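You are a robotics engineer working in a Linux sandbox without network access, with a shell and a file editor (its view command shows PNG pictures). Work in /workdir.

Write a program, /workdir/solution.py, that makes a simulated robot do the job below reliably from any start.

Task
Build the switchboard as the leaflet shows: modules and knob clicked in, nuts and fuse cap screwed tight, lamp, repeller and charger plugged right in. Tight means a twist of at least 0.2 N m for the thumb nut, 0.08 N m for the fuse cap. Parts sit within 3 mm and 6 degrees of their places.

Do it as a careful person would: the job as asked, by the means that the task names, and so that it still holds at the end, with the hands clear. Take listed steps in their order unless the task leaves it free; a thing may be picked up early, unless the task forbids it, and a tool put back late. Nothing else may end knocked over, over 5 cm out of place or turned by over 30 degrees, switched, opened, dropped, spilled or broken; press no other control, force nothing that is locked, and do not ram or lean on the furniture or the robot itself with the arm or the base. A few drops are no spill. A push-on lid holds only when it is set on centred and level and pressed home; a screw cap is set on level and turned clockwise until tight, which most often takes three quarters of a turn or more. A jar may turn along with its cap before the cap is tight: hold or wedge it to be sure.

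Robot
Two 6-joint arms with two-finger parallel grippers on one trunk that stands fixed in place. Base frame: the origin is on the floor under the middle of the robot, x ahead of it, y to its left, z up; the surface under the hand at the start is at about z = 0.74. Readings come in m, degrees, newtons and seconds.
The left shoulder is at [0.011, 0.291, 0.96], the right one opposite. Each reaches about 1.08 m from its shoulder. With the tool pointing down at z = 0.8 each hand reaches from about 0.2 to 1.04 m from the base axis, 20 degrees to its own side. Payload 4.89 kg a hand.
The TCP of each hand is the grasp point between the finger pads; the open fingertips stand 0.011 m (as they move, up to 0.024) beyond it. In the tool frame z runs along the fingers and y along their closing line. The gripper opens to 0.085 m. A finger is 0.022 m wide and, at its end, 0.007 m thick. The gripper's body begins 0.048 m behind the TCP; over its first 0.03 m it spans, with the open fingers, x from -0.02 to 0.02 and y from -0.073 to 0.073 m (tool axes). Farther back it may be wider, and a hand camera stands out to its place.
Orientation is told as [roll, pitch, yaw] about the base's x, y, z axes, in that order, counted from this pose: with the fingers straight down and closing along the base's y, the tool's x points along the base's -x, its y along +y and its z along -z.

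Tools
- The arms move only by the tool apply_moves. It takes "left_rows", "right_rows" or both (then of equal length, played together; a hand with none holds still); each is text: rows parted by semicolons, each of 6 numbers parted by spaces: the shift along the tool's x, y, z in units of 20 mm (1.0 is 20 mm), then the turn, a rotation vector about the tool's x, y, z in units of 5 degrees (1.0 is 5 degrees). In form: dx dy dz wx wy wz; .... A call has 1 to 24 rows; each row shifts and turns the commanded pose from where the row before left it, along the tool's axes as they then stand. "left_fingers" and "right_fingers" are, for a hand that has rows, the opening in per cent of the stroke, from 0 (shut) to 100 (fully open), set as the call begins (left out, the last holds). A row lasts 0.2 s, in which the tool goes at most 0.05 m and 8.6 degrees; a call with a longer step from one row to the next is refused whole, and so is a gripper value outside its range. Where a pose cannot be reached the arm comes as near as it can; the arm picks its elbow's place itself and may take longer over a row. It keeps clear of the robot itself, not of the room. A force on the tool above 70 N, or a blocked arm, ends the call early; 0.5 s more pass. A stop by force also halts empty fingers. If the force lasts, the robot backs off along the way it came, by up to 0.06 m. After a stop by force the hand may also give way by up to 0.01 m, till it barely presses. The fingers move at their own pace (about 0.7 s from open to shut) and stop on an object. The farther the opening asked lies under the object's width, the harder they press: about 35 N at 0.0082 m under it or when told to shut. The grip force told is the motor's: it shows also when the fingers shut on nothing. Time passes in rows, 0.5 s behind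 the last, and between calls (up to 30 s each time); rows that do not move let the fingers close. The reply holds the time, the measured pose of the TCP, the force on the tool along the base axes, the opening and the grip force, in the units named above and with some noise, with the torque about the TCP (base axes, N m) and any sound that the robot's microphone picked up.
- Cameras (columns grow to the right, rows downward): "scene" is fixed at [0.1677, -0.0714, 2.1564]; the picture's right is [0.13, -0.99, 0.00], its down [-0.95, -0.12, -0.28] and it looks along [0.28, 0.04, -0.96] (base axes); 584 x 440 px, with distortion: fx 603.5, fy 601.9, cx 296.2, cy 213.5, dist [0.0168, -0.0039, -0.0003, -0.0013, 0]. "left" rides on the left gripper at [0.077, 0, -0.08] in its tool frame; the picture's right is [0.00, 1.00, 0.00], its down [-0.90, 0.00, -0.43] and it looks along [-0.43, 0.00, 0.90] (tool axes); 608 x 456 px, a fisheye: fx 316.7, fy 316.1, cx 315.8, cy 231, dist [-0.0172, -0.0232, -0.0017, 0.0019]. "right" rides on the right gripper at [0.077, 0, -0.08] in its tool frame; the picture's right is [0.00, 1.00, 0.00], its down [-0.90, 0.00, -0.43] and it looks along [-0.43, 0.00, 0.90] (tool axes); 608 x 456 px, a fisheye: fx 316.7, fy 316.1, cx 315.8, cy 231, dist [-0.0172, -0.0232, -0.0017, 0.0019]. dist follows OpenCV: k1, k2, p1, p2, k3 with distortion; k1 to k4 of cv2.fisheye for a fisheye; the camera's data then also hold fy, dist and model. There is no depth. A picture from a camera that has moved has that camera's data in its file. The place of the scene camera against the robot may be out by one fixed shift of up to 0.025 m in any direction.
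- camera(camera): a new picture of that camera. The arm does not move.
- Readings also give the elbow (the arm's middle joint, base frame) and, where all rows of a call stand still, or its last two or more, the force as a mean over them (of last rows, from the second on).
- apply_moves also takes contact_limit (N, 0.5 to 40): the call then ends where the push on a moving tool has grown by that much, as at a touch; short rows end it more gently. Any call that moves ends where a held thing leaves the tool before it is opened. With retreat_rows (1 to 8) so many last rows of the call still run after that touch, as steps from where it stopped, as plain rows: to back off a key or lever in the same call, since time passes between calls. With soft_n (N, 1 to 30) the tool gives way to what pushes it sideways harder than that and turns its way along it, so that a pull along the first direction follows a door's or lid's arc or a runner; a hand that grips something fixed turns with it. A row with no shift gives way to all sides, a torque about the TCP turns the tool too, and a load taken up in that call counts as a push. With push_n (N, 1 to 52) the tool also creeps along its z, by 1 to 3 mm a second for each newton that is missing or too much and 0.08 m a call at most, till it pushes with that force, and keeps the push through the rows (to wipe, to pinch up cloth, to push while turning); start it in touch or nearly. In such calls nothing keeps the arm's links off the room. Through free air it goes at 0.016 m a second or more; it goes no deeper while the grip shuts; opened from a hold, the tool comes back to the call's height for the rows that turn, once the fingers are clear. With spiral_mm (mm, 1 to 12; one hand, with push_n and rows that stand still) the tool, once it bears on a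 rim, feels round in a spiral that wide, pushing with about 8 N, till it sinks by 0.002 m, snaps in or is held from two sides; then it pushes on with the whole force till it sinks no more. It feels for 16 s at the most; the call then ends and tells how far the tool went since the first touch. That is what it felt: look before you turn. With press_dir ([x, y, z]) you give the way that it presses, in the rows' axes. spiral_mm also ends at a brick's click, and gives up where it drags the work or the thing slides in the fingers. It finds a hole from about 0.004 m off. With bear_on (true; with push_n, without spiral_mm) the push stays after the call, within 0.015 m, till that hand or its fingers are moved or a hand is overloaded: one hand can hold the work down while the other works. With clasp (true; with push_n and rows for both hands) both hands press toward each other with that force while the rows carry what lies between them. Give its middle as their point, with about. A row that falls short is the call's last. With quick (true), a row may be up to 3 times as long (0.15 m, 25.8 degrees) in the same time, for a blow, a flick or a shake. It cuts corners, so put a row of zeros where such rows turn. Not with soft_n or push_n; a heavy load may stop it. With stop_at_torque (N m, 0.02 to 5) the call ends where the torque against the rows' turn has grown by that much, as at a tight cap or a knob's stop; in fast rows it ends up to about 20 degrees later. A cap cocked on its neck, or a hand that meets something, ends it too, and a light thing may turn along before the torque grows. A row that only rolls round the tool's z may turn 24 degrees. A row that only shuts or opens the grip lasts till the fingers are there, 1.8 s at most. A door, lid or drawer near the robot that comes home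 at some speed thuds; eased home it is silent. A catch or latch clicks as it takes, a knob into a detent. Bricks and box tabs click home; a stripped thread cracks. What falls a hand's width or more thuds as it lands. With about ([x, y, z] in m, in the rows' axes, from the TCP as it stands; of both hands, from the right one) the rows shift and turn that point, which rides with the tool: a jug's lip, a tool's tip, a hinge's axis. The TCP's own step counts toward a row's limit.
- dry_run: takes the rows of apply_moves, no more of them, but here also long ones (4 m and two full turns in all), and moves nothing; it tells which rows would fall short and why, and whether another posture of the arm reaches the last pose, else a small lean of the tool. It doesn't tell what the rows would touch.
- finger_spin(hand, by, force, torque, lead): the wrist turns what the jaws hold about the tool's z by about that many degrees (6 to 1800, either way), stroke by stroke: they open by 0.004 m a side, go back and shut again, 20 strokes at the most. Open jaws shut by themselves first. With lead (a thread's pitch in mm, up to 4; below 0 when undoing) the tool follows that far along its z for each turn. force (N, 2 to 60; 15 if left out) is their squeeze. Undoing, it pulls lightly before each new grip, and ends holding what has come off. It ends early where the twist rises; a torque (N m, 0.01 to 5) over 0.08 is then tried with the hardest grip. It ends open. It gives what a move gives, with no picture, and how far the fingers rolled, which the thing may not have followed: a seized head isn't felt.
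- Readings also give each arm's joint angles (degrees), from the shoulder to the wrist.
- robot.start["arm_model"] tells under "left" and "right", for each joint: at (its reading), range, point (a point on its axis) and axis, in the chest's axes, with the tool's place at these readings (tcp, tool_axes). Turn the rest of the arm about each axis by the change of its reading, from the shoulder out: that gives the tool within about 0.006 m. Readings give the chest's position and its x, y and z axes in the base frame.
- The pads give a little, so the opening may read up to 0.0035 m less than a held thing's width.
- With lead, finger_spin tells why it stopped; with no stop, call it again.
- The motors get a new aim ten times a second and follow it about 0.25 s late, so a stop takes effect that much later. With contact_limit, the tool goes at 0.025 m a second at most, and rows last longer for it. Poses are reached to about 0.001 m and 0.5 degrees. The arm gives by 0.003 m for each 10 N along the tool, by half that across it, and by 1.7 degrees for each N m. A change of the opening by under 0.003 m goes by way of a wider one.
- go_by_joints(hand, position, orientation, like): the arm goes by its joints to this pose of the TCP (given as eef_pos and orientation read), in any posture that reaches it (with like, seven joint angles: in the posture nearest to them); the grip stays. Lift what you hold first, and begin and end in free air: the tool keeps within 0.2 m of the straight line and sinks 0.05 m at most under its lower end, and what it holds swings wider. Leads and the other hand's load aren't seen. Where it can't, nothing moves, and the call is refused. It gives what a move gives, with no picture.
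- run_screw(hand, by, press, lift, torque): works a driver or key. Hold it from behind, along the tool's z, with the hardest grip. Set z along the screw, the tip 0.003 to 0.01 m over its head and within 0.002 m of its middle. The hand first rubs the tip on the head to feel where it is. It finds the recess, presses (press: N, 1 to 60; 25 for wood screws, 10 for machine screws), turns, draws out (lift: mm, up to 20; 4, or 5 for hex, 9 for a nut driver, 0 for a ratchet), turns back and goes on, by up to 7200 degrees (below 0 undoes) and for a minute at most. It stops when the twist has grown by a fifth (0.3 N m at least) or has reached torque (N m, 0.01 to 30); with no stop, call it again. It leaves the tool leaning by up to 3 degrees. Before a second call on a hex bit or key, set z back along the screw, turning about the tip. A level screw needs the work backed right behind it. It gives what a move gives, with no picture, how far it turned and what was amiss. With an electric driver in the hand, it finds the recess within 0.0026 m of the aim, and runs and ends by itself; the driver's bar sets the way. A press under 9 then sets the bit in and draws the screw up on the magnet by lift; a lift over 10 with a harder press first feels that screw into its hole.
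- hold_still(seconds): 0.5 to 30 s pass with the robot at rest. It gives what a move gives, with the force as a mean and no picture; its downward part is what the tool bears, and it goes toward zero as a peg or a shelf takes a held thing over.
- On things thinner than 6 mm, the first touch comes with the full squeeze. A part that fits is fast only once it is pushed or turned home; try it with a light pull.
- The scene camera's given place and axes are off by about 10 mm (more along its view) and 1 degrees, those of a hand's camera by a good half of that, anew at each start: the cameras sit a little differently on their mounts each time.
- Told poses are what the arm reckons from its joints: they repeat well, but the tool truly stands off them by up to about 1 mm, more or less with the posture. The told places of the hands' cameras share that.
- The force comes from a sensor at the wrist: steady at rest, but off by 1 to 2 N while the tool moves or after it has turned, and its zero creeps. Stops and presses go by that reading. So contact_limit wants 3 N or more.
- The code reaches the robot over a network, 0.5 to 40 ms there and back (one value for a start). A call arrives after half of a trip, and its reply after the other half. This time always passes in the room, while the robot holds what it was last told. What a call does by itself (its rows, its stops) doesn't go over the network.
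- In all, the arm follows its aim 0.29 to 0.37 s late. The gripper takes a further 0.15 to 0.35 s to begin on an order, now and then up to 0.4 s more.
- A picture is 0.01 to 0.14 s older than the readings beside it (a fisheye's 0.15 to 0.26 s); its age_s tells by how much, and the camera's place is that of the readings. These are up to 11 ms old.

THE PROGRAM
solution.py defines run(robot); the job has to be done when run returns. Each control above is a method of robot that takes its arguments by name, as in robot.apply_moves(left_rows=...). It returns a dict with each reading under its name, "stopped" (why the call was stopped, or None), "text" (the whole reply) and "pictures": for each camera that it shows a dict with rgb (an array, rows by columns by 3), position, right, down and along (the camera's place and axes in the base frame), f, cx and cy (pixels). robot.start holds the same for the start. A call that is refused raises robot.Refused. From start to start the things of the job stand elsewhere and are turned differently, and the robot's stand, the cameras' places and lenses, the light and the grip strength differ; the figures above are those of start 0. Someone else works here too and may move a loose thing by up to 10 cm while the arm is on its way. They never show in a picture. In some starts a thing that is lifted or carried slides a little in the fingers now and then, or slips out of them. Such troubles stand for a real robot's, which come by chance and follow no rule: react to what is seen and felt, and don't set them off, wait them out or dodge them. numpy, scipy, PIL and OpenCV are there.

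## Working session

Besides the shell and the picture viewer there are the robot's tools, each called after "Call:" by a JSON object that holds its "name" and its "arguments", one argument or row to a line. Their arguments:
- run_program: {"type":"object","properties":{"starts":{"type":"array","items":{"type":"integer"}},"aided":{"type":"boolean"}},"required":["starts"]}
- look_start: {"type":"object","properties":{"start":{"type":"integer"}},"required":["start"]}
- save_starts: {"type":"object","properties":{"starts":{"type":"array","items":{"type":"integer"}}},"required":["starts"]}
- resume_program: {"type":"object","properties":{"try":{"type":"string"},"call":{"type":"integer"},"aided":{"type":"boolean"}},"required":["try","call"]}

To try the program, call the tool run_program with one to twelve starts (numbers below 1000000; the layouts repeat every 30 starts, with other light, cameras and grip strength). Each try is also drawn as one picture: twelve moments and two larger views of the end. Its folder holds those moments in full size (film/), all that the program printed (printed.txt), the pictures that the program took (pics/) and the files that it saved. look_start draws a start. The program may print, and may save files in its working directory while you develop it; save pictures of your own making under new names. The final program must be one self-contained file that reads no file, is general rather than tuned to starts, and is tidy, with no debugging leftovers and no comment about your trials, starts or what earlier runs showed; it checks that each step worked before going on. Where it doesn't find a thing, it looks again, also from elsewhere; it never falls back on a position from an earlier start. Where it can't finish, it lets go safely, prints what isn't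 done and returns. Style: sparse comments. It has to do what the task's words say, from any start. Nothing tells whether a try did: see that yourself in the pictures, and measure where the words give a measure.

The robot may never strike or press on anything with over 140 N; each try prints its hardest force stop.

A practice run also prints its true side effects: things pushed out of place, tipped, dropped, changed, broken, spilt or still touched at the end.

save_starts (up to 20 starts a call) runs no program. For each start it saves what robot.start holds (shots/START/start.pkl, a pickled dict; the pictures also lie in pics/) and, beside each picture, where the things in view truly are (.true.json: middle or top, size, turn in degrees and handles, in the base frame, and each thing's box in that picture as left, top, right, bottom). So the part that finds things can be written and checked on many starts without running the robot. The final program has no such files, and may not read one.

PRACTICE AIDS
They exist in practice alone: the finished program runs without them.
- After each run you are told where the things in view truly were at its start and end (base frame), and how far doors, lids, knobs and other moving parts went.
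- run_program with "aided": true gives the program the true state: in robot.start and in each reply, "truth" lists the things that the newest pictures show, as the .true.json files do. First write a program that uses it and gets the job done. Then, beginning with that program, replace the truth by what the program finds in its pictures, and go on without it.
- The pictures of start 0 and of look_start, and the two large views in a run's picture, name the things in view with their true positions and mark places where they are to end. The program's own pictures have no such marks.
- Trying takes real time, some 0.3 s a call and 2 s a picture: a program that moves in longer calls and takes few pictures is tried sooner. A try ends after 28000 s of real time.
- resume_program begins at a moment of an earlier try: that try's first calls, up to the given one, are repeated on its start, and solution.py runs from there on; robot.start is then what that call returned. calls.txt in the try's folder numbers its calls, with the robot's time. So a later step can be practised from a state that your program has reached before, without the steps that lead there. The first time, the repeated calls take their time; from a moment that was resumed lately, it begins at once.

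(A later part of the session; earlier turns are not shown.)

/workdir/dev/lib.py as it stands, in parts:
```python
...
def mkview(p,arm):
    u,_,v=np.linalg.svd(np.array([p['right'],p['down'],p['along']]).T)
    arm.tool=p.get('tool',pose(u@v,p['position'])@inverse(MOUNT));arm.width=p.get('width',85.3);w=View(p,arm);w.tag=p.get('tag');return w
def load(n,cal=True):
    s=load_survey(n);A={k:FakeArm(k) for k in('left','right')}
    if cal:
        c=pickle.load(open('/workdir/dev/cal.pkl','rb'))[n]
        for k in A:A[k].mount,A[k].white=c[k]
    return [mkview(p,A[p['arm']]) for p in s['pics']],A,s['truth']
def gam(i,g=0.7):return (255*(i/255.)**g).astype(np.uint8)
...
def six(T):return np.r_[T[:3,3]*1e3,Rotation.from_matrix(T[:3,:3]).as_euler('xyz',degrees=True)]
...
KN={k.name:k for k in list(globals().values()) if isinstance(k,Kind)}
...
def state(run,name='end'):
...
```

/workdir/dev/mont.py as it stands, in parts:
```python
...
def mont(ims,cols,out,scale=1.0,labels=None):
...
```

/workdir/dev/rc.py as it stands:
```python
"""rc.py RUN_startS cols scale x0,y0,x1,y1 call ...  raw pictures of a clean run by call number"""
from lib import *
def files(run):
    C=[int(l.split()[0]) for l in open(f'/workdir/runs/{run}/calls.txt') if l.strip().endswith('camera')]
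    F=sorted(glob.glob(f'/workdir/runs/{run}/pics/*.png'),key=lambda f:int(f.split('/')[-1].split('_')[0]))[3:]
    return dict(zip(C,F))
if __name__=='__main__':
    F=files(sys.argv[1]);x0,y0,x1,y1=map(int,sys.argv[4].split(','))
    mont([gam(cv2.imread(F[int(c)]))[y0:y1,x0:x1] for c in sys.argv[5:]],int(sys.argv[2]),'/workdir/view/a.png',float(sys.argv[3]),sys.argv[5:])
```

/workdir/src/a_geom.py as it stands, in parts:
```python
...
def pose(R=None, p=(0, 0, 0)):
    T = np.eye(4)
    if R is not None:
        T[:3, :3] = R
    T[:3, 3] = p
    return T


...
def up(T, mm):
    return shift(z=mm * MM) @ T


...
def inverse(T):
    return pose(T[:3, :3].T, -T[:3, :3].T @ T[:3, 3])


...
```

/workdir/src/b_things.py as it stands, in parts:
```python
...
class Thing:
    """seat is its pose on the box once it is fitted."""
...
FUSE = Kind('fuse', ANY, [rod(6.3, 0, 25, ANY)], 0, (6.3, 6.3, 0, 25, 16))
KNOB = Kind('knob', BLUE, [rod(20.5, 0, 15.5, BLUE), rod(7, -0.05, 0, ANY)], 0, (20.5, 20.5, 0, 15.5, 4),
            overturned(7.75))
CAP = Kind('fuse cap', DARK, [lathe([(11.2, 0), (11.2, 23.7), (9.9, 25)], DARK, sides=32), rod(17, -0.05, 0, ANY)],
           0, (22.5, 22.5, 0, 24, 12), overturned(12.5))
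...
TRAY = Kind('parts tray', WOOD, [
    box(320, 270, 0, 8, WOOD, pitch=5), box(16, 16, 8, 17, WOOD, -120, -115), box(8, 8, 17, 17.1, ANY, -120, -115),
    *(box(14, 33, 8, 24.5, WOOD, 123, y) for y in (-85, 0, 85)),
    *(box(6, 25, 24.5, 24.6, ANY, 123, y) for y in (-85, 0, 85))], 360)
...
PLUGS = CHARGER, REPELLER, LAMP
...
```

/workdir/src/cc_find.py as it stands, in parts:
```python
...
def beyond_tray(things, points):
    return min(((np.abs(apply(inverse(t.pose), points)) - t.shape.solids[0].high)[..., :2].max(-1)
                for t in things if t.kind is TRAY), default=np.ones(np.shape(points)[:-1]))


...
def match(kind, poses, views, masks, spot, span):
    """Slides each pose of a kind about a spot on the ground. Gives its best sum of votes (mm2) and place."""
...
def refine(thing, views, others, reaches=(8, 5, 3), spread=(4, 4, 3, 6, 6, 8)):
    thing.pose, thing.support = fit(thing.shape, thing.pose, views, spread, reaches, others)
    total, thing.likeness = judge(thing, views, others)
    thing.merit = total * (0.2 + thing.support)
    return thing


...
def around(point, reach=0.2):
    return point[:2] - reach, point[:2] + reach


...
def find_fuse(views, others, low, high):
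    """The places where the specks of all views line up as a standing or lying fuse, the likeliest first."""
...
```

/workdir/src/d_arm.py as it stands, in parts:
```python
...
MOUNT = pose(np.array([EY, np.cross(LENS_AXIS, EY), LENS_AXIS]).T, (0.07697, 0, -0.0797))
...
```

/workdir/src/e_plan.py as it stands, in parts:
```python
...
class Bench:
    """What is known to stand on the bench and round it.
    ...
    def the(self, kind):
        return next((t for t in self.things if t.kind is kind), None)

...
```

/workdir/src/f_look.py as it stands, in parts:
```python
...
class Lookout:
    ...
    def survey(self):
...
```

View /workdir/view/a.png

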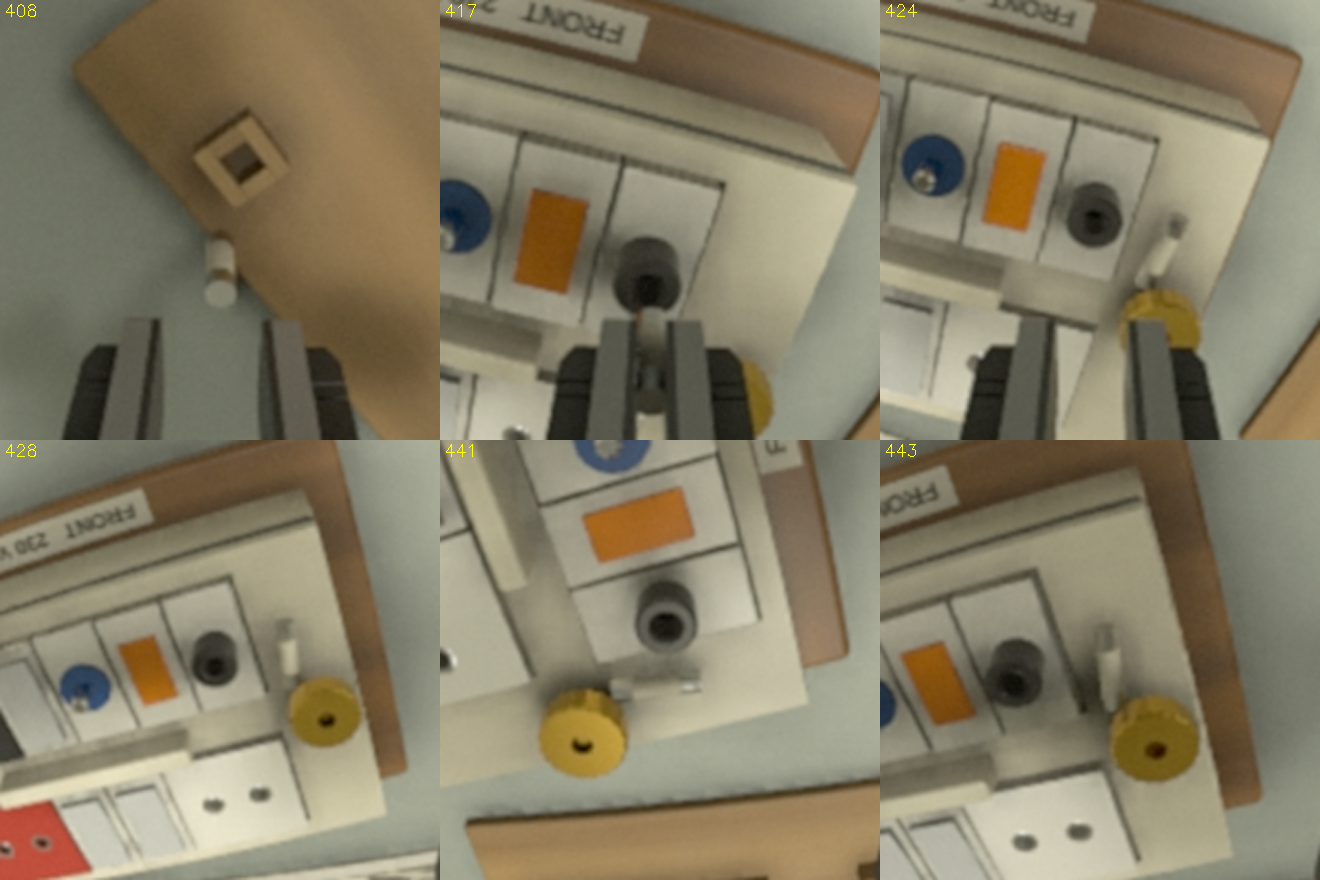

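```bash
cd /workdir && cat > dev/t25.py <<'E'
from rc import *
import json
ims=[];lab=[]
for s in (162,160,157,163):
    run=f'043_start{s}';F=files(run);L=[l.split() for l in open(f'/workdir/runs/{run}/calls.txt')]
    sp=[int(l[0]) for l in L if l[-1]=='finger_spin'];last=[a for a,b in zip(sp,sp[1:]) if b-a>40][-1]
    C=[c for c in F if c>last][5:8]
    for c in C:
        j=json.load(open(F[c][:-3]+'json'));u,_,v=np.linalg.svd(np.array([j['right'],j['down'],j['along']]).T);print(s,c,six(pose(u@v,j['position'])@inverse(MOUNT)))
        ims.append(gam(cv2.imread(F[c]))[215:345,255:375]);lab.append(f'{s}:{c}')
mont(ims,6,'/workdir/view/a.png',2.1,lab)
E
python dev/t25.py; sed -n '405,424p' runs/043_start162/calls.txt
```

```text
405 1170.2 s apply_moves
406 1170.3 s camera
407 1173.9 s apply_moves
408 1173.9 s camera
409 1175.3 s apply_moves
410 1176.7 s apply_moves
411 1177.8 s apply_moves
412 1179.6 s apply_moves
413 1181.5 s apply_moves
414 1183.0 s apply_moves
415 1188.6 s apply_moves
416 1189.6 s apply_moves
417 1189.6 s camera
418 1190.9 s apply_moves
419 1192.2 s apply_moves
420 1194.1 s apply_moves
421 1195.8 s apply_moves
422 1196.7 s apply_moves
423 1198.8 s apply_moves
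424 1198.8 s cameraTraceback (most recent call last):
  File "/workdir/dev/t25.py", line 6, in <module>
    sp=[int(l[0]) for l in L if l[-1]=='finger_spin'];last=[a for a,b in zip(sp,sp[1:]) if b-a>40][-1]
                                                           ~~~~~~~~~~~~~~~~~~~~~~~~~~~~~~~~~~~~~~~^^^^
IndexError: list index out of range
```

View /workdir/view/a.png

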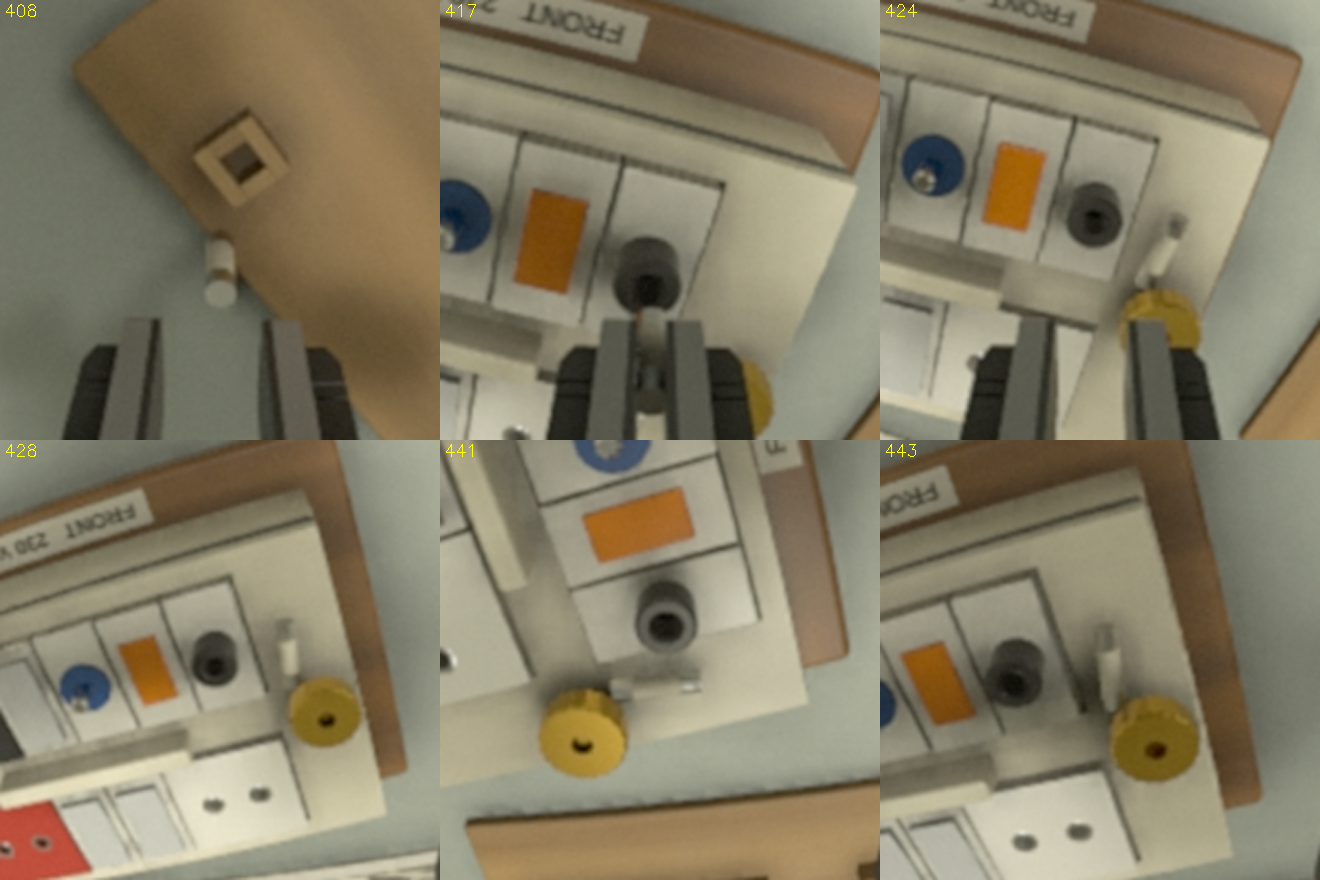

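```bash
cd /workdir && sed -i 's/last=\[a for a,b in zip(sp,sp\[1:\]) if b-a>40\]\[-1\]/last=([a for a,b in zip(sp,sp[1:]) if b-a>60] or sp)[-1]/' dev/t25.py && python dev/t25.py
```

```text
162 408 [ 540.3  -500.77  815.56 -179.88    0.04  142.37]
162 417 [ 638.87  -23.96  871.96  179.69   -0.18 -157.6 ]
162 424 [ 637.93  -25.09  908.98 -179.85   -0.01 -157.62]
160 438 [ 587.12 -399.86  823.23  179.81    0.17  142.63]
160 446 [ 505.01  -18.3   871.32 -179.44   -0.14 -157.07]
160 453 [ 504.5   -17.71  905.6  -179.87    0.15 -157.57]
157 413 [ 590.66 -364.99  822.69  179.57    0.21  178.82]
157 420 [ 530.14   94.85  872.1  -179.92   -0.45 -150.72]
157 428 [ 530.96   95.62  904.95  179.55    0.03 -150.71]
163 426 [ 480.12 -441.31  807.9   179.72   -9.95 -151.46]
163 435 [ 402.19   47.14  864.72 -179.74  -10.3  -151.48]
163 442 [ 401.04   45.55  901.36  179.78  -10.08 -151.41]
```

View /workdir/view/a.png

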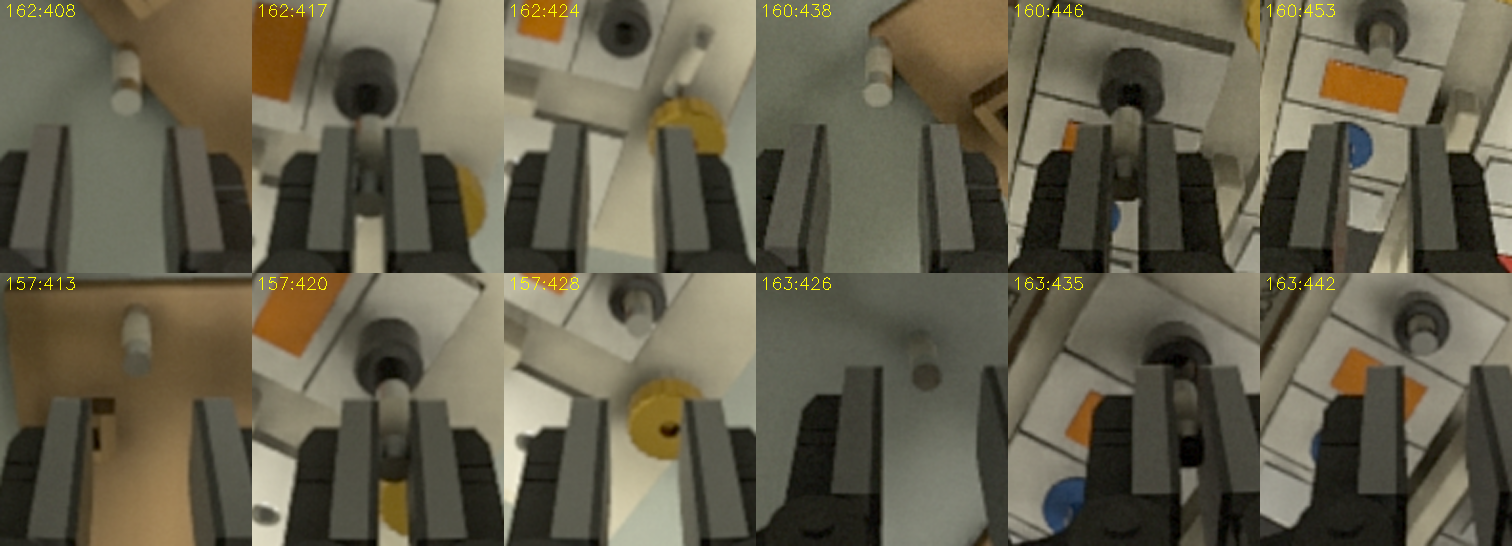

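```bash
cd /workdir && cat dev/pv.py | head -20; cat > dev/rs.py <<'E'
"""replays the survey of a clean run"""
from rc import *
import json,warnings;warnings.simplefilter('ignore')
def rview(f,arm,width=85.3):
    p=json.load(open(f[:-3]+'json'));p['rgb']=cv2.imread(f)[...,::-1].copy();p['width']=width;return mkview(p,arm)
def resurvey(run):
    F=files(run);it=iter(F.values());j=state('040_start120');j.bench=Bench()
    for a in j.left,j.right:a.mount=MOUNT.copy();a.white=np.full(3,120.)
    c=f'/tmp/{run}.pkl'
    if os.path.exists(c):
        th,j.bench.low,A=pickle.load(open(c,'rb'));j.bench.things=[Thing(KN[n],T) for n,T in th]
        for a,(m,w) in zip((j.left,j.right),A):a.mount,a.white=m,w
    else:
        j.look_from=lambda arm,T:rview(next(it),arm);j.park=lambda a:None;j.survey()
        pickle.dump(([(t.kind.name,t.pose) for t in j.bench.things],j.bench.low,[(a.mount,a.white) for a in(j.left,j.right)]),open(c,'wb'))
    return j,F
if __name__=='__main__':
    j,F=resurvey('043_start162');b=j.bench;t=b.the(FUSE);print(six(t.pose),six(b.the(TRAY).pose),beyond_tray(b.things,t.centre))
    oth=[x for x in b.things if x.kind in(TRAY,KNOB,CAP,*PLUGS)];V=[rview(F[c],j.right) for c in(404,406)]
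    for dz in 0,4,8:
        r=refine(Thing(FUSE,up(t.pose,dz)),V,oth);print(dz,six(r.pose),r.support,r.likeness,r.merit)
    for r in find_fuse(V,oth,*around(t.centre,.05)):print(six(r.pose),r.merit)
E
python dev/rs.py; for f in runs/039*/log.txt runs/04[012]*/log.txt; do awk '/^# STEP/{s=$3} s==13&&/spiral/{print prev; print substr($0,index($0,"[\"")?index($0,"[\""):index($0," g"),260)} /^#    at/{prev=$0}' $f; done | head -40
```

```text
"""pv.py run cols scale pic[:thing[:size]] ...  shows the program's pictures, with the outlines it believed"""
from lib import *
def pics(run):
    P=pickle.load(open(f'/workdir/runs/{run}/pics.pkl','rb'))
    for p,f in zip(P,sorted(glob.glob(f'/workdir/runs/{run}/pics/*.png'),key=lambda f:int(f.split('/')[-1].split('_')[0]))[3:]):p['file']=f;p.pop('rgb',0)
    return P
def pview(p):
    p=dict(p,rgb=cv2.imread(p['file'])[...,::-1].copy())
    a=FakeArm(p['arm'],p['mount']);a.white=p['white'];v=mkview(p,a);v.things=[Thing(KN[n],T) for n,T in p['things']];v.held=None if p['held'] is None else v.things[p['held']];v.call=p['call'];return v
def overlay(v,s=1,box=None,dots=True):
    x0,y0,x1,y1=box or (0,0,608,456);A=np.array([[s,0,-s*x0],[0,s,-s*y0]],float)
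    im=gam(cv2.warpAffine(v.rgb[...,::-1].copy(),A,(int(s*(x1-x0)),int(s*(y1-y0))),flags=cv2.INTER_CUBIC))
    for t in v.things if dots else []:
        idx,_,_=t.shape.outline(apply(inverse(t.pose),v.eye));P=apply(t.pose,t.shape.edges[idx,:3])
        if not len(P):continue
        ok=first_depth([o for o in v.things if o is not t],v.eye,unit(P-v.eye))>norm(P-v.eye)-1.5e-3
        for p in v.project(P[ok]):cv2.circle(im,tuple(int(q) for q in np.round(16*(A@[*p,1]))),8,(255,0,255) if t is v.held else (0,255,255),-1,cv2.LINE_AA,4)
    return im
if __name__=='__main__':
    P=pics(sys.argv[1]);ims=[];lab=[]
[ 538.4  -499.36  740.83    0.73   -0.36    0.77] [ 642.13 -364.85  738.67   -0.05    0.05    0.01] -0.0003275161400769777
0 [ 540.42 -500.99  743.68   -5.18   -3.55   -0.96] 0.6659553401731928 0.7232395935058594 15.657329705527202
4 [ 538.62 -497.5   746.65    0.37    0.49   -3.11] 0.7321712730355744 0.7307984924316406 17.030734025562026
8 [ 538.52 -497.51  746.85    0.29    0.61   -2.96] 0.7263772451381851 0.7270461273193359 16.837974712861815
[ 538.58 -497.37  747.12    0.31    0.27   -0.82] 0.1956615617496031
#    at -0.3 0.1 11.3 -0.1 -0.2 -0.1
 g20.4 ['the right tool went since the first touch: [-0.0035, -0.0012, -0.0033]']
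#    at 0.1 -0.1 10.8 0.1 -0.2 0.3
 g19.5 ['the right tool went since the first touch: [0.0001, 0.0011, -0.0104]', 'stopped in row 5 (right hand): it sank and bears again, or is held from two sides; the commanded pose is now the measured one']
#    at 0.2 0.0 10.6 0.0 -0.1 0.0
 g36.5 ['the right tool went since the first touch: [-0.0008, -0.0042, -0.0028]', 'stopped in row 5 (right hand): it sank and bears again, or is held from two sides; the commanded pose is now the measured one']
#    at 0.4 0.1 10.8 -0.3 -0.1 0.0
["right hand out of reach, approached as far as the arm can: row 5 (row 5: the arm would meet the robot's body; short by 0.0 m and 0.0 degrees)", 'the right tool went since the first touch: [-0.0025, -0.0031, -0.0026]']
#    at 1.0 -0.5 11.5 -0.0 -0.2 0.3
["right hand out of reach, approached as far as the arm can: row 5 (row 5: the arm would meet the robot's body; short by 0.0 m and 0.0 degrees)", 'the right tool went since the first touch: [-0.0034, 0.0004, -0.0038]']
#    at 0.5 -0.5 10.8 0.2 -0.0 -0.1
 g24.1 ['the right tool went since the first touch: [-0.0002, 0.0003, -0.0106]', 'stopped in row 5 (right hand): it sank and bears again, or is held from two sides; the commanded pose is now the measured one']
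#    at -0.7 0.2 11.9 -0.1 0.3 0.2
 g39.4 ['the right tool went since the first touch: [-0.0007, -0.0002, -0.011]', 'stopped in row 5 (right hand): it sank and bears again, or is held from two sides; the commanded pose is now the measured one']
#    at -0.4 -0.9 12.6 -0.2 -0.1 0.3
 g38.0 ['the right tool went since the first touch: [-0.0013, 0.0039, -0.008]', 'stopped in row 5 (right hand): it sank and bears again, or is held from two sides; the commanded pose is now the measured one']
#    at 0.8 0.3 10.7 -0.0 -0.0 -0.2
 g24.5 ['the right tool went since the first touch: [-0.0015, 0.0001, -0.0104]', 'stopped in row 5 (right hand): it sank and bears again, or is held from two sides; the commanded pose is now the measured one']
#    at 0.0 -0.6 10.8 0.1 0.1 -0.1
 g30.2 ['right hand out of reach, approached as far as the arm can: row 5 (row 5: the arm is stretched; short by 0.0 m and 0.0 degrees)', 'the right tool went since the first touch: [0.0018, 0.0, -0.0033]']
#    at 0.0 -0.2 10.6 -0.0 -0.1 -0.1
 g43.5 ['the right tool went since the first touch: [-0.0017, 0.0018, 0.0001]', 'stopped in row 5 (right hand): it sank and bears again, or is held from two sides; the commanded pose is now the measured one']
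#    at 0.3 0.5 10.7 0.3 -0.1 0.1
 g26.9 ['the right tool went since the first touch: [-0.002, 0.001, -0.0013]']
#    at 0.4 0.1 11.9 -0.1 -0.0 -0.0
 g27.1 ['the right tool went since the first touch: [-0.0032, -0.0028, -0.0098]', 'stopped in row 5 (right hand): it sank and bears again, or is held from two sides; the commanded pose is now the measured one']
#    at 0.3 0.1 11.1 0.3 0.1 -0.0
 g31.3 ['the right tool went since the first touch: [-0.001, -0.0001, -0.0079]', 'stopped in row 5 (right hand): it sank and bears again, or is held from two sides; the commanded pose is now the measured one']
#    at -0.2 0.0 12.1 0.4 0.2 -0.2
 g30.1 ['the right tool went since the first touch: [0.0045, -0.0007, -0.0045]']
#    at -0.4 -0.2 10.9 -0.2 0.4 0.2
 g31.1 ['the right tool went since the first touch: [-0.0005, -0.0013, -0.0084]', 'stopped in row 5 (right hand): it sank and bears again, or is held from two sides; the commanded pose is now the measured one']
#    at -0.6 -0.9 12.7 -0.4 -0.0 0.2
 g43.3 ['the right tool went since the first touch: [0.0006, 0.0027, -0.0124]', 'stopped in row 5 (right hand): it sank and bears again, or is held from two sides; the commanded pose is now the measured one']
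#    at -0.4 -0.1 10.7 -0.4 -0.2 -0.1
 g42.6 ['the right tool went since the first touch: [0.0008, 0.0003, 0.0]']
#    at 0.5 0.1 11.0 0.0 0.2 -0.0
 g21.9 ['the right tool went since the first touch: [-0.0001, 0.0, -0.0104]', 'stopped in row 5 (right hand): it sank and bears again, or is held from two sides; the commanded pose is now the measured one']
#    at 0.0 -0.3 10.2 0.1 -0.2 -0.1
 g22.2 ['the right tool went since the first touch: [-0.0006, -0.0009, -0.0108]', 'stopped in row 5 (right hand): it sank and bears again, or is held from two sides; the commanded pose is now the measured one']
```

```bash
cd /workdir && cat > dev/t26.py <<'E'
import glob,re
for f in sorted(glob.glob('/workdir/runs/0[34]*/log.txt')+glob.glob('/workdir/runs/02[689]*/log.txt')):
    s=None;out=[];cur=''
    for l in open(f):
        if l.startswith('# STEP'):s=l.split()[2]
        if s!='13':continue
        if m:=re.search(r"plan \('cost \S+ lean (\d+)",l):lean=m[1]
        if 'fit check_hold' in l:cur+=' '+l.split()[-1][2:]
        if m:=re.match(r'#    at (\S+) (\S+) (\S+)',l):at=m.groups()
        if "'contact_limit': 4," in l:cur+=f' t{at[2]}'
        if 'spiral' in l:cur+=f" sp({','.join(at)})"+'G'*('two sides' in l)
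        if l.startswith('#  insert'):out.append(f'L{lean}'+cur+' '+l.split()[2][0]);cur=''
        if 'does not sit fuse' in l and out and out[-1][-1]=='T':out[-1]+=' NOSIT'
        if 'DROP' in l:out.append('D')
    if out:print(f.split('/')[-2].replace('_start',':'),' | '.join(o for o in out if o!='D'))
E
python dev/t26.py | cut -c1-330
```

```text
026:0 L10 .83 .85 .87 t16.2 T
026:12 L0 .00 .00 .00 .90 .92 .95 t15.9 T
026:16 L0 .00 .88 .00 t15.8 T
026:25 L0 .93 .82 .96 t16.4 T
028:32 L0 .87 .77 .97 t16.1 T
028:37 L0 .83 .83 .92 t15.6 sp(-0.0,-0.2,10.9) T
028:38 L0 .87 .77 .98 t15.9 sp(-0.6,0.2,14.8)G T
028:39 L10 .00 .00 .00 t16.7 sp(-0.1,-0.1,9.1)G T
028:40 L0 .94 .91 .97 t15.9 T
028:44 L10 .78 .78 .85 t15.9 T
028:48 L10 .00 .00 .00 t16.3 sp(0.4,0.2,10.0) T
028:49 L20 .92 .92 .90 t15.8 sp(-0.2,-0.3,10.5) T
028:51 L0 .91 .88 .98 t15.9 T
028:52 L0 .87 .84 .97 t16.4 T
029:54 L0 .78 .72 .84 t16.3 T
029:61 L0 .81 .73 .77 t16.2 T
030:11 L10 .87 .85 .88 t15.5 T
030:16 L0 .96 .91 .70 t15.6 sp(0.3,0.0,10.3)G T
030:3 L0 .87 .78 .90 t15.8 T
030:5 L0 .93 .90 .95 t15.9 T
030:56 
030:57 L0 .00 .00 .00 t15.8 T
032:33 L0 .91 .87 .95 t15.6 T
032:34 L10 .78 .77 .00 t16.1 T
032:36 L0 .88 .75 .89 t15.9 sp(-0.3,0.2,11.5)G T
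032:73 L10 .82 .82 .87 t15.9 sp(0.2,-0.4,10.1)G T
032:76 L0 .88 .90 .93 t15.5 sp(0.1,0.4,11.0)G T
032:77 L0 .82 .87 .91 t16.3 sp(0.1,-0.7,10.3)G T
032:80 L0 .73 .75 .90 t15.8 T
033:105 L10 .77 .73 .77 t15.4 sp(0.6,-0.0,10.9)G T
033:62 L20 .44 .35 .55 t16.5 sp(0.3,-0.5,8.8)G T
033:67 L0 .75 .73 .79 t16.3 T
033:83 L0 .95 .93 .78 t16.5 sp(-0.2,0.2,12.1)G T
033:86 L0 .87 .84 .95 t16.3 T
033:89 L0 .78 .63 .93 t16.1 T
034:101 L10 .78 .77 .00 t15.8 T
034:114 L0 .87 .85 .95 t15.7 T
034:117 L0 .87 .85 .91 t15.7 sp(-0.3,-1.1,10.3)G T
034:118 L0 .96 .92 .97 t16.4 sp(-0.3,0.2,12.3)G T
034:119 L0 .72 .59 .91 t15.7 T
034:91 L0 .92 .81 .97 t16.2 T
034:94 L10 .96 .95 .94 t16.2 sp(-0.1,0.5,11.4)G T
034:95 L0 .91 .94 .96 t16.1 T
035:100 L0 .00 .00 .00 t15.6 T
035:104 
035:110 
035:112 L0 .92 .90 .97 t15.8 T
035:88 
035:98 L0 .93 .93 .95 t16.2 sp(-0.5,-0.4,10.9)G T
035:99 
036:100 L0 .00 .00 .00 t15.5 T
036:112 L0 .86 .84 .98 t16.1 T
036:95 L0 .82 .86 .90 t16.0 sp(-0.0,0.3,11.4)G T
037:104 L60 .89 .89 .95 t15.8 T | L60 .98 .81 .58 t15.7 T | L60 .91 .90 .98 t15.6 T
037:88 L60 .97 .97 .98 t16.1 T | L60 .97 .97 .66 t15.6 T | L60 .94 .93 .55 t16.3 sp(0.4,0.5,10.6)G T
039:100 L60 .00 .00 .00 t16.1 T | L60 .99 .83 .61 t15.2 sp(-0.3,0.1,11.3) T | L60 .00 .00 .00 t16.0 sp(0.1,-0.1,10.8)G T
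039:110 L0 .92 .90 .95 t15.5 T | L60 .83 .83 .66 t16.0 T | L60 .00 .00 .00 t16.5 T
039:77 L60 .00 .00 .00 t16.4 T | L60 .89 .89 .90 t15.8 sp(0.2,0.0,10.6)G T | L60 .96 .55 .96 t15.5 T
039:98 L60 .94 .93 .72 t15.9 T | L60 .86 .86 .97 t15.7 T | L60 .82 .81 .96 t15.8 T
039:99 L60 .96 .96 .97 t16.0 sp(0.4,0.1,10.8) T | L60 .97 .78 .97 t16.0 sp(1.0,-0.5,11.5) T | L60 .00 .00 .00 t15.7 T
040:120 L10 .00 .00 .00 t15.8 T
040:128 L0 .76 .75 .89 t16.4 T
040:134 L10 .00 .00 .00 t16.6 T
040:135 L10 .00 .00 .00 t15.7 T
040:136 L0 .89 .83 .94 t16.3 T
040:138 L10 .00 .00 .00 t16.1 T NOSIT
040:140 L0 .93 .83 .95 t15.7 sp(0.5,-0.5,10.8)G T
040:143 L0 .93 .91 .98 t15.8 sp(-0.7,0.2,11.9)G T
041:1002 L50 .00 .00 .00 t15.6 sp(-0.4,-0.9,12.6)G T
041:1003 L60 .84 .84 .96 t15.7 T
041:1005 L60 .90 .88 .93 t16.1 sp(0.8,0.3,10.7)G T
041:1007 L0 .00 .00 .00 t15.9 T
041:1009 L60 .00 .00 .00 t15.7 sp(0.0,-0.6,10.8) T
041:1011 
041:1012 L0 .90 .87 .97 t16.2 sp(0.0,-0.2,10.6)G T
041:1016 
042:1020 L0 .00 .00 .00 t15.8 sp(0.3,0.5,10.7) T | L0 .59 .55 .00 t15.4 sp(0.4,0.1,11.9)G T | L0 .92 .89 .97 t16.0 T
042:1022 L60 .87 .87 .91 t16.6 sp(0.3,0.1,11.1)G T | L0 .76 .80 .96 t16.6 T | L40 .63 .69 .85 t15.6 sp(-0.2,0.0,12.1) T NOSIT NOSIT NOSIT NOSIT | L60 .96 .57 .71 t16.2 sp(-0.4,-0.2,10.9)G T
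042:1023 
042:1026 L60 .00 .00 .00 t15.5 sp(-0.6,-0.9,12.7)G T
042:1027 L60 .00 .00 .00 t16.3 T
042:1030 L0 .95 .93 .91 t15.7 T | L40 .80 .77 .82 t15.7 sp(-0.4,-0.1,10.7) T
042:1039 L0 .80 .85 .92 t16.3 T | L60 .96 .95 .98 t15.6 T | L60 .96 .91 .63 t16.2 T
042:1045 L0 .85 .86 .84 t15.4 sp(0.5,0.1,11.0)G T | L50 .92 .87 .92 t15.9 sp(0.0,-0.3,10.2)G T | L60 .81 .71 .76 t16.5 T
```

```bash
cd /workdir && cat > dev/t26.py <<'E'
import glob,re,sys
plain=[]
for f in sorted(glob.glob('/workdir/runs/0[345]*/log.txt')+glob.glob('/workdir/runs/02[689]*/log.txt')):
    if f.split('/')[-2]<(sys.argv+[''])[1]:continue
    s=None;out=[];cur='';pend=None
    for l in open(f):
        if l.startswith('# STEP'):s=l.split()[2]
        if s!='13':continue
        if m:=re.search(r"plan \('cost \S+ lean (\d+)",l):lean=m[1]
        if (m:=re.match(r'#    at (\S+) (\S+) (\S+)',l)) and pend:cur+=f" {pend}({','.join(m.groups())})" if pend!='t' else ' '+m[3];pend=None
        if "'contact_limit': 4," in l:pend='t';t0=int(l.split()[1][1:])
        if 'spiral' in l:pend='sp'+'G'*('two sides' in l)+f' {int(l.split()[1][1:])-t0}s '+re.search(r'F\[.*?\]',l)[0]
        if l.startswith('#  insert'):out.append(f'L{lean}'+cur+' '+l.split()[2][0]);cur=''
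        if 'does not sit fuse' in l and out and out[-1][-1]=='T':out[-1]+=' NOSIT.'
    for o in out:
        if 'sp' in o or 'NOSIT' in o:print(f.split('/')[-2].replace('_start',':'),o)
        else:plain.append(o[:-2])
print(sorted(plain))
E
python dev/t26.py | cut -c1-1200
```

```text
028:37 L0 10.9 sp 18s F[-0.7, 2.8, 8.9](-0.4,0.1,0.1) T
028:38 L0 14.8 spG 6s F[-0.1, 0.2, 1.2](-0.5,0.1,3.3) T
028:39 L10 9.1 spG 8s F[-0.2, -1.1, 0.7](0.2,0.5,-0.9) T
028:48 L10 10.0 sp 18s F[0.0, 1.3, 4.6](0.4,0.7,-1.1) T
028:49 L20 10.5 sp 18s F[-5.0, -9.8, 8.8](1.2,-0.7,-0.2) T
030:16 L0 10.3 spG 3s F[0.6, -0.1, 1.5](0.2,-0.0,-0.3) T
032:36 L0 11.5 spG 3s F[0.3, -0.2, 1.3](-0.1,-0.3,0.6) T
032:73 L10 10.1 spG 2s F[0.3, 0.1, 0.6](-0.0,-0.4,0.1) T
032:76 L0 11.0 spG 3s F[-0.3, 0.4, 0.5](0.2,0.0,0.5) T
032:77 L0 10.3 spG 9s F[0.1, 0.1, 0.4](-0.8,0.8,-0.5) T
033:105 L10 10.9 spG 3s F[0.2, -0.1, 1.8](0.4,-0.2,0.0) T
033:62 L20 8.8 spG 4s F[0.3, -0.3, 1.2](-4.5,-0.7,0.6) T
033:83 L0 12.1 spG 3s F[-0.4, 0.4, 1.5](0.1,0.1,1.3) T
034:117 L0 10.3 spG 3s F[0.1, 0.2, 1.1](-0.0,-0.9,-0.4) T
034:118 L0 12.3 spG 4s F[-1.1, -0.1, 1.1](0.0,-0.1,1.1) T
034:94 L10 11.4 spG 7s F[0.2, -0.4, 0.8](-1.2,-1.0,1.1) T
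035:98 L0 10.9 spG 4s F[-0.1, -0.3, 1.2](-0.1,-0.1,0.1) T
036:95 L0 11.4 spG 3s F[-0.2, -0.5, 0.9](-0.0,0.5,0.9) T
037:88 L60 10.6 spG 10s F[-0.3, -0.4, 1.7](4.4,1.2,0.5) T
039:100 L60 11.3 sp 18s F[2.6, -0.3, 5.4](4.6,0.0,-1.3) T
039:100 L60 10.8 spG 3s F[-0.2, -0.7, 2.0](0.9,0.2,0.5) T
039:77 L60 10.6 spG 8s F[-0.1, -1.2, 1.6](3.1,2.8,0.5) T
039:99 L60 10.8 sp 18s F[2.5, 0.3, 7.1](4.1,0.3,-0.9) T
039:99 L60 11.5 sp 18s F[-0.1, -0.4, 7.6](3.3,-1.3,-0.9) T
040:138 L10 4.0 T NOSIT.
040:140 L0 10.8 spG 3s F[0.3, -0.2, 1.5](0.4,-0.6,0.1) T
040:143 L0 11.9 spG 4s F[-0.5, -0.5, 2.3](0.2,-0.5,0.7) T
041:1002 L50 12.6 spG 10s F[0.4, 0.6, 2.0](-3.3,1.8,4.6) T
041:1005 L60 10.7 spG 3s F[-0.5, -0.3, 0.8](1.8,-0.7,0.0) T
041:1009 L60 10.8 sp 18s F[-0.4, -6.9, 7.1](2.4,1.0,-1.5) T
041:1012 L0 10.6 spG 9s F[-0.6, 0.3, 1.4](1.5,1.3,-0.2) T
042:1020 L0 10.7 sp 18s F[0.2, -9.1, 10.2](0.7,1.9,-1.5) T NOSIT.
042:1020 L0 11.9 spG 12s F[-0.7, 0.4, 1.1](4.6,0.2,1.6) T NOSIT.
042:1022 L60 11.1 spG 3s F[-0.1, -0.3, 1.5](1.5,-0.4,2.6) T NOSIT.
042:1022 L0 0.2 T NOSIT.
042:1022 L40 12.1 sp 18s F[1.8, 1.0, 7.8](-4.7,2.6,7.7) T NOSIT.
042:1022 L60 10.9 spG 2s F[-0.7, -0.4, 0.7](1.5,0.0,1.6) T
042:1026 L60 12.7 spG 10s F[-1.0, -0.5, 2.3](1.3,0.4,0.3) T NOSIT.
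042:1027 L60 1.0 T NOSIT.
042:1030 L0 0.3 T NOSIT.
042:1030 L40 10.7 sp 19s F[-9.2, -1.1, 8.6](-1.2,0.8,-0.0) T NOSIT.
042:1039 L0 0.0 T NOSIT.
042:1039 L60 1.7 T NOSIT.
042:1045 L0 11.0 spG 3s F[0.1, 0.7, 1.2](0.5,0.1,0.8) T NOSIT.
042:1045 L50 10.2 spG 2s F[-0.1, -0.1, 0.7](0.5,0.4,-0.2) T NOSIT.
['L0 -0.0', 'L0 -0.0', 'L0 -0.1', 'L0 -0.1', 'L0 -0.1', 'L0 -0.1', 'L0 -0.2', 'L0 -0.2', 'L0 -0.2', 'L0 -0.4', 'L0 -0.4', 'L0 -0.5', 'L0 -0.5', 'L0 -0.6', 'L0 -0.6', 'L0 -0.6', 'L0 -0.6', 'L0 -0.6', 'L0 -0.7', 'L0 -0.8', 'L0 -0.8', 'L0 -1.0', 'L0 -1.0', 'L0 -3.2', 'L0 0.0', 'L0 0.2', 'L0 0.2', 'L0 0.2', 'L0 0.5', 'L0 0.9', 'L10 -0.1', 'L10 -0.5', 'L10 -0.8', 'L10 0.0', 'L10 0.2', 'L10 3.5', 'L10 4.2', 'L10 4.3', 'L60 0.5', 'L60 0.6', 'L60 1.3', 'L60 1.4', 'L60 1.5', 'L60 1.5', 'L60 1.5', 'L60 1.8', 'L60 1.9', 'L60 2.3', 'L60 2.4', 'L60 2.5', 'L60 2.6', 'L60 3.2', 'L60 3.4', 'L60 3.4', 'L60 3.9']
```

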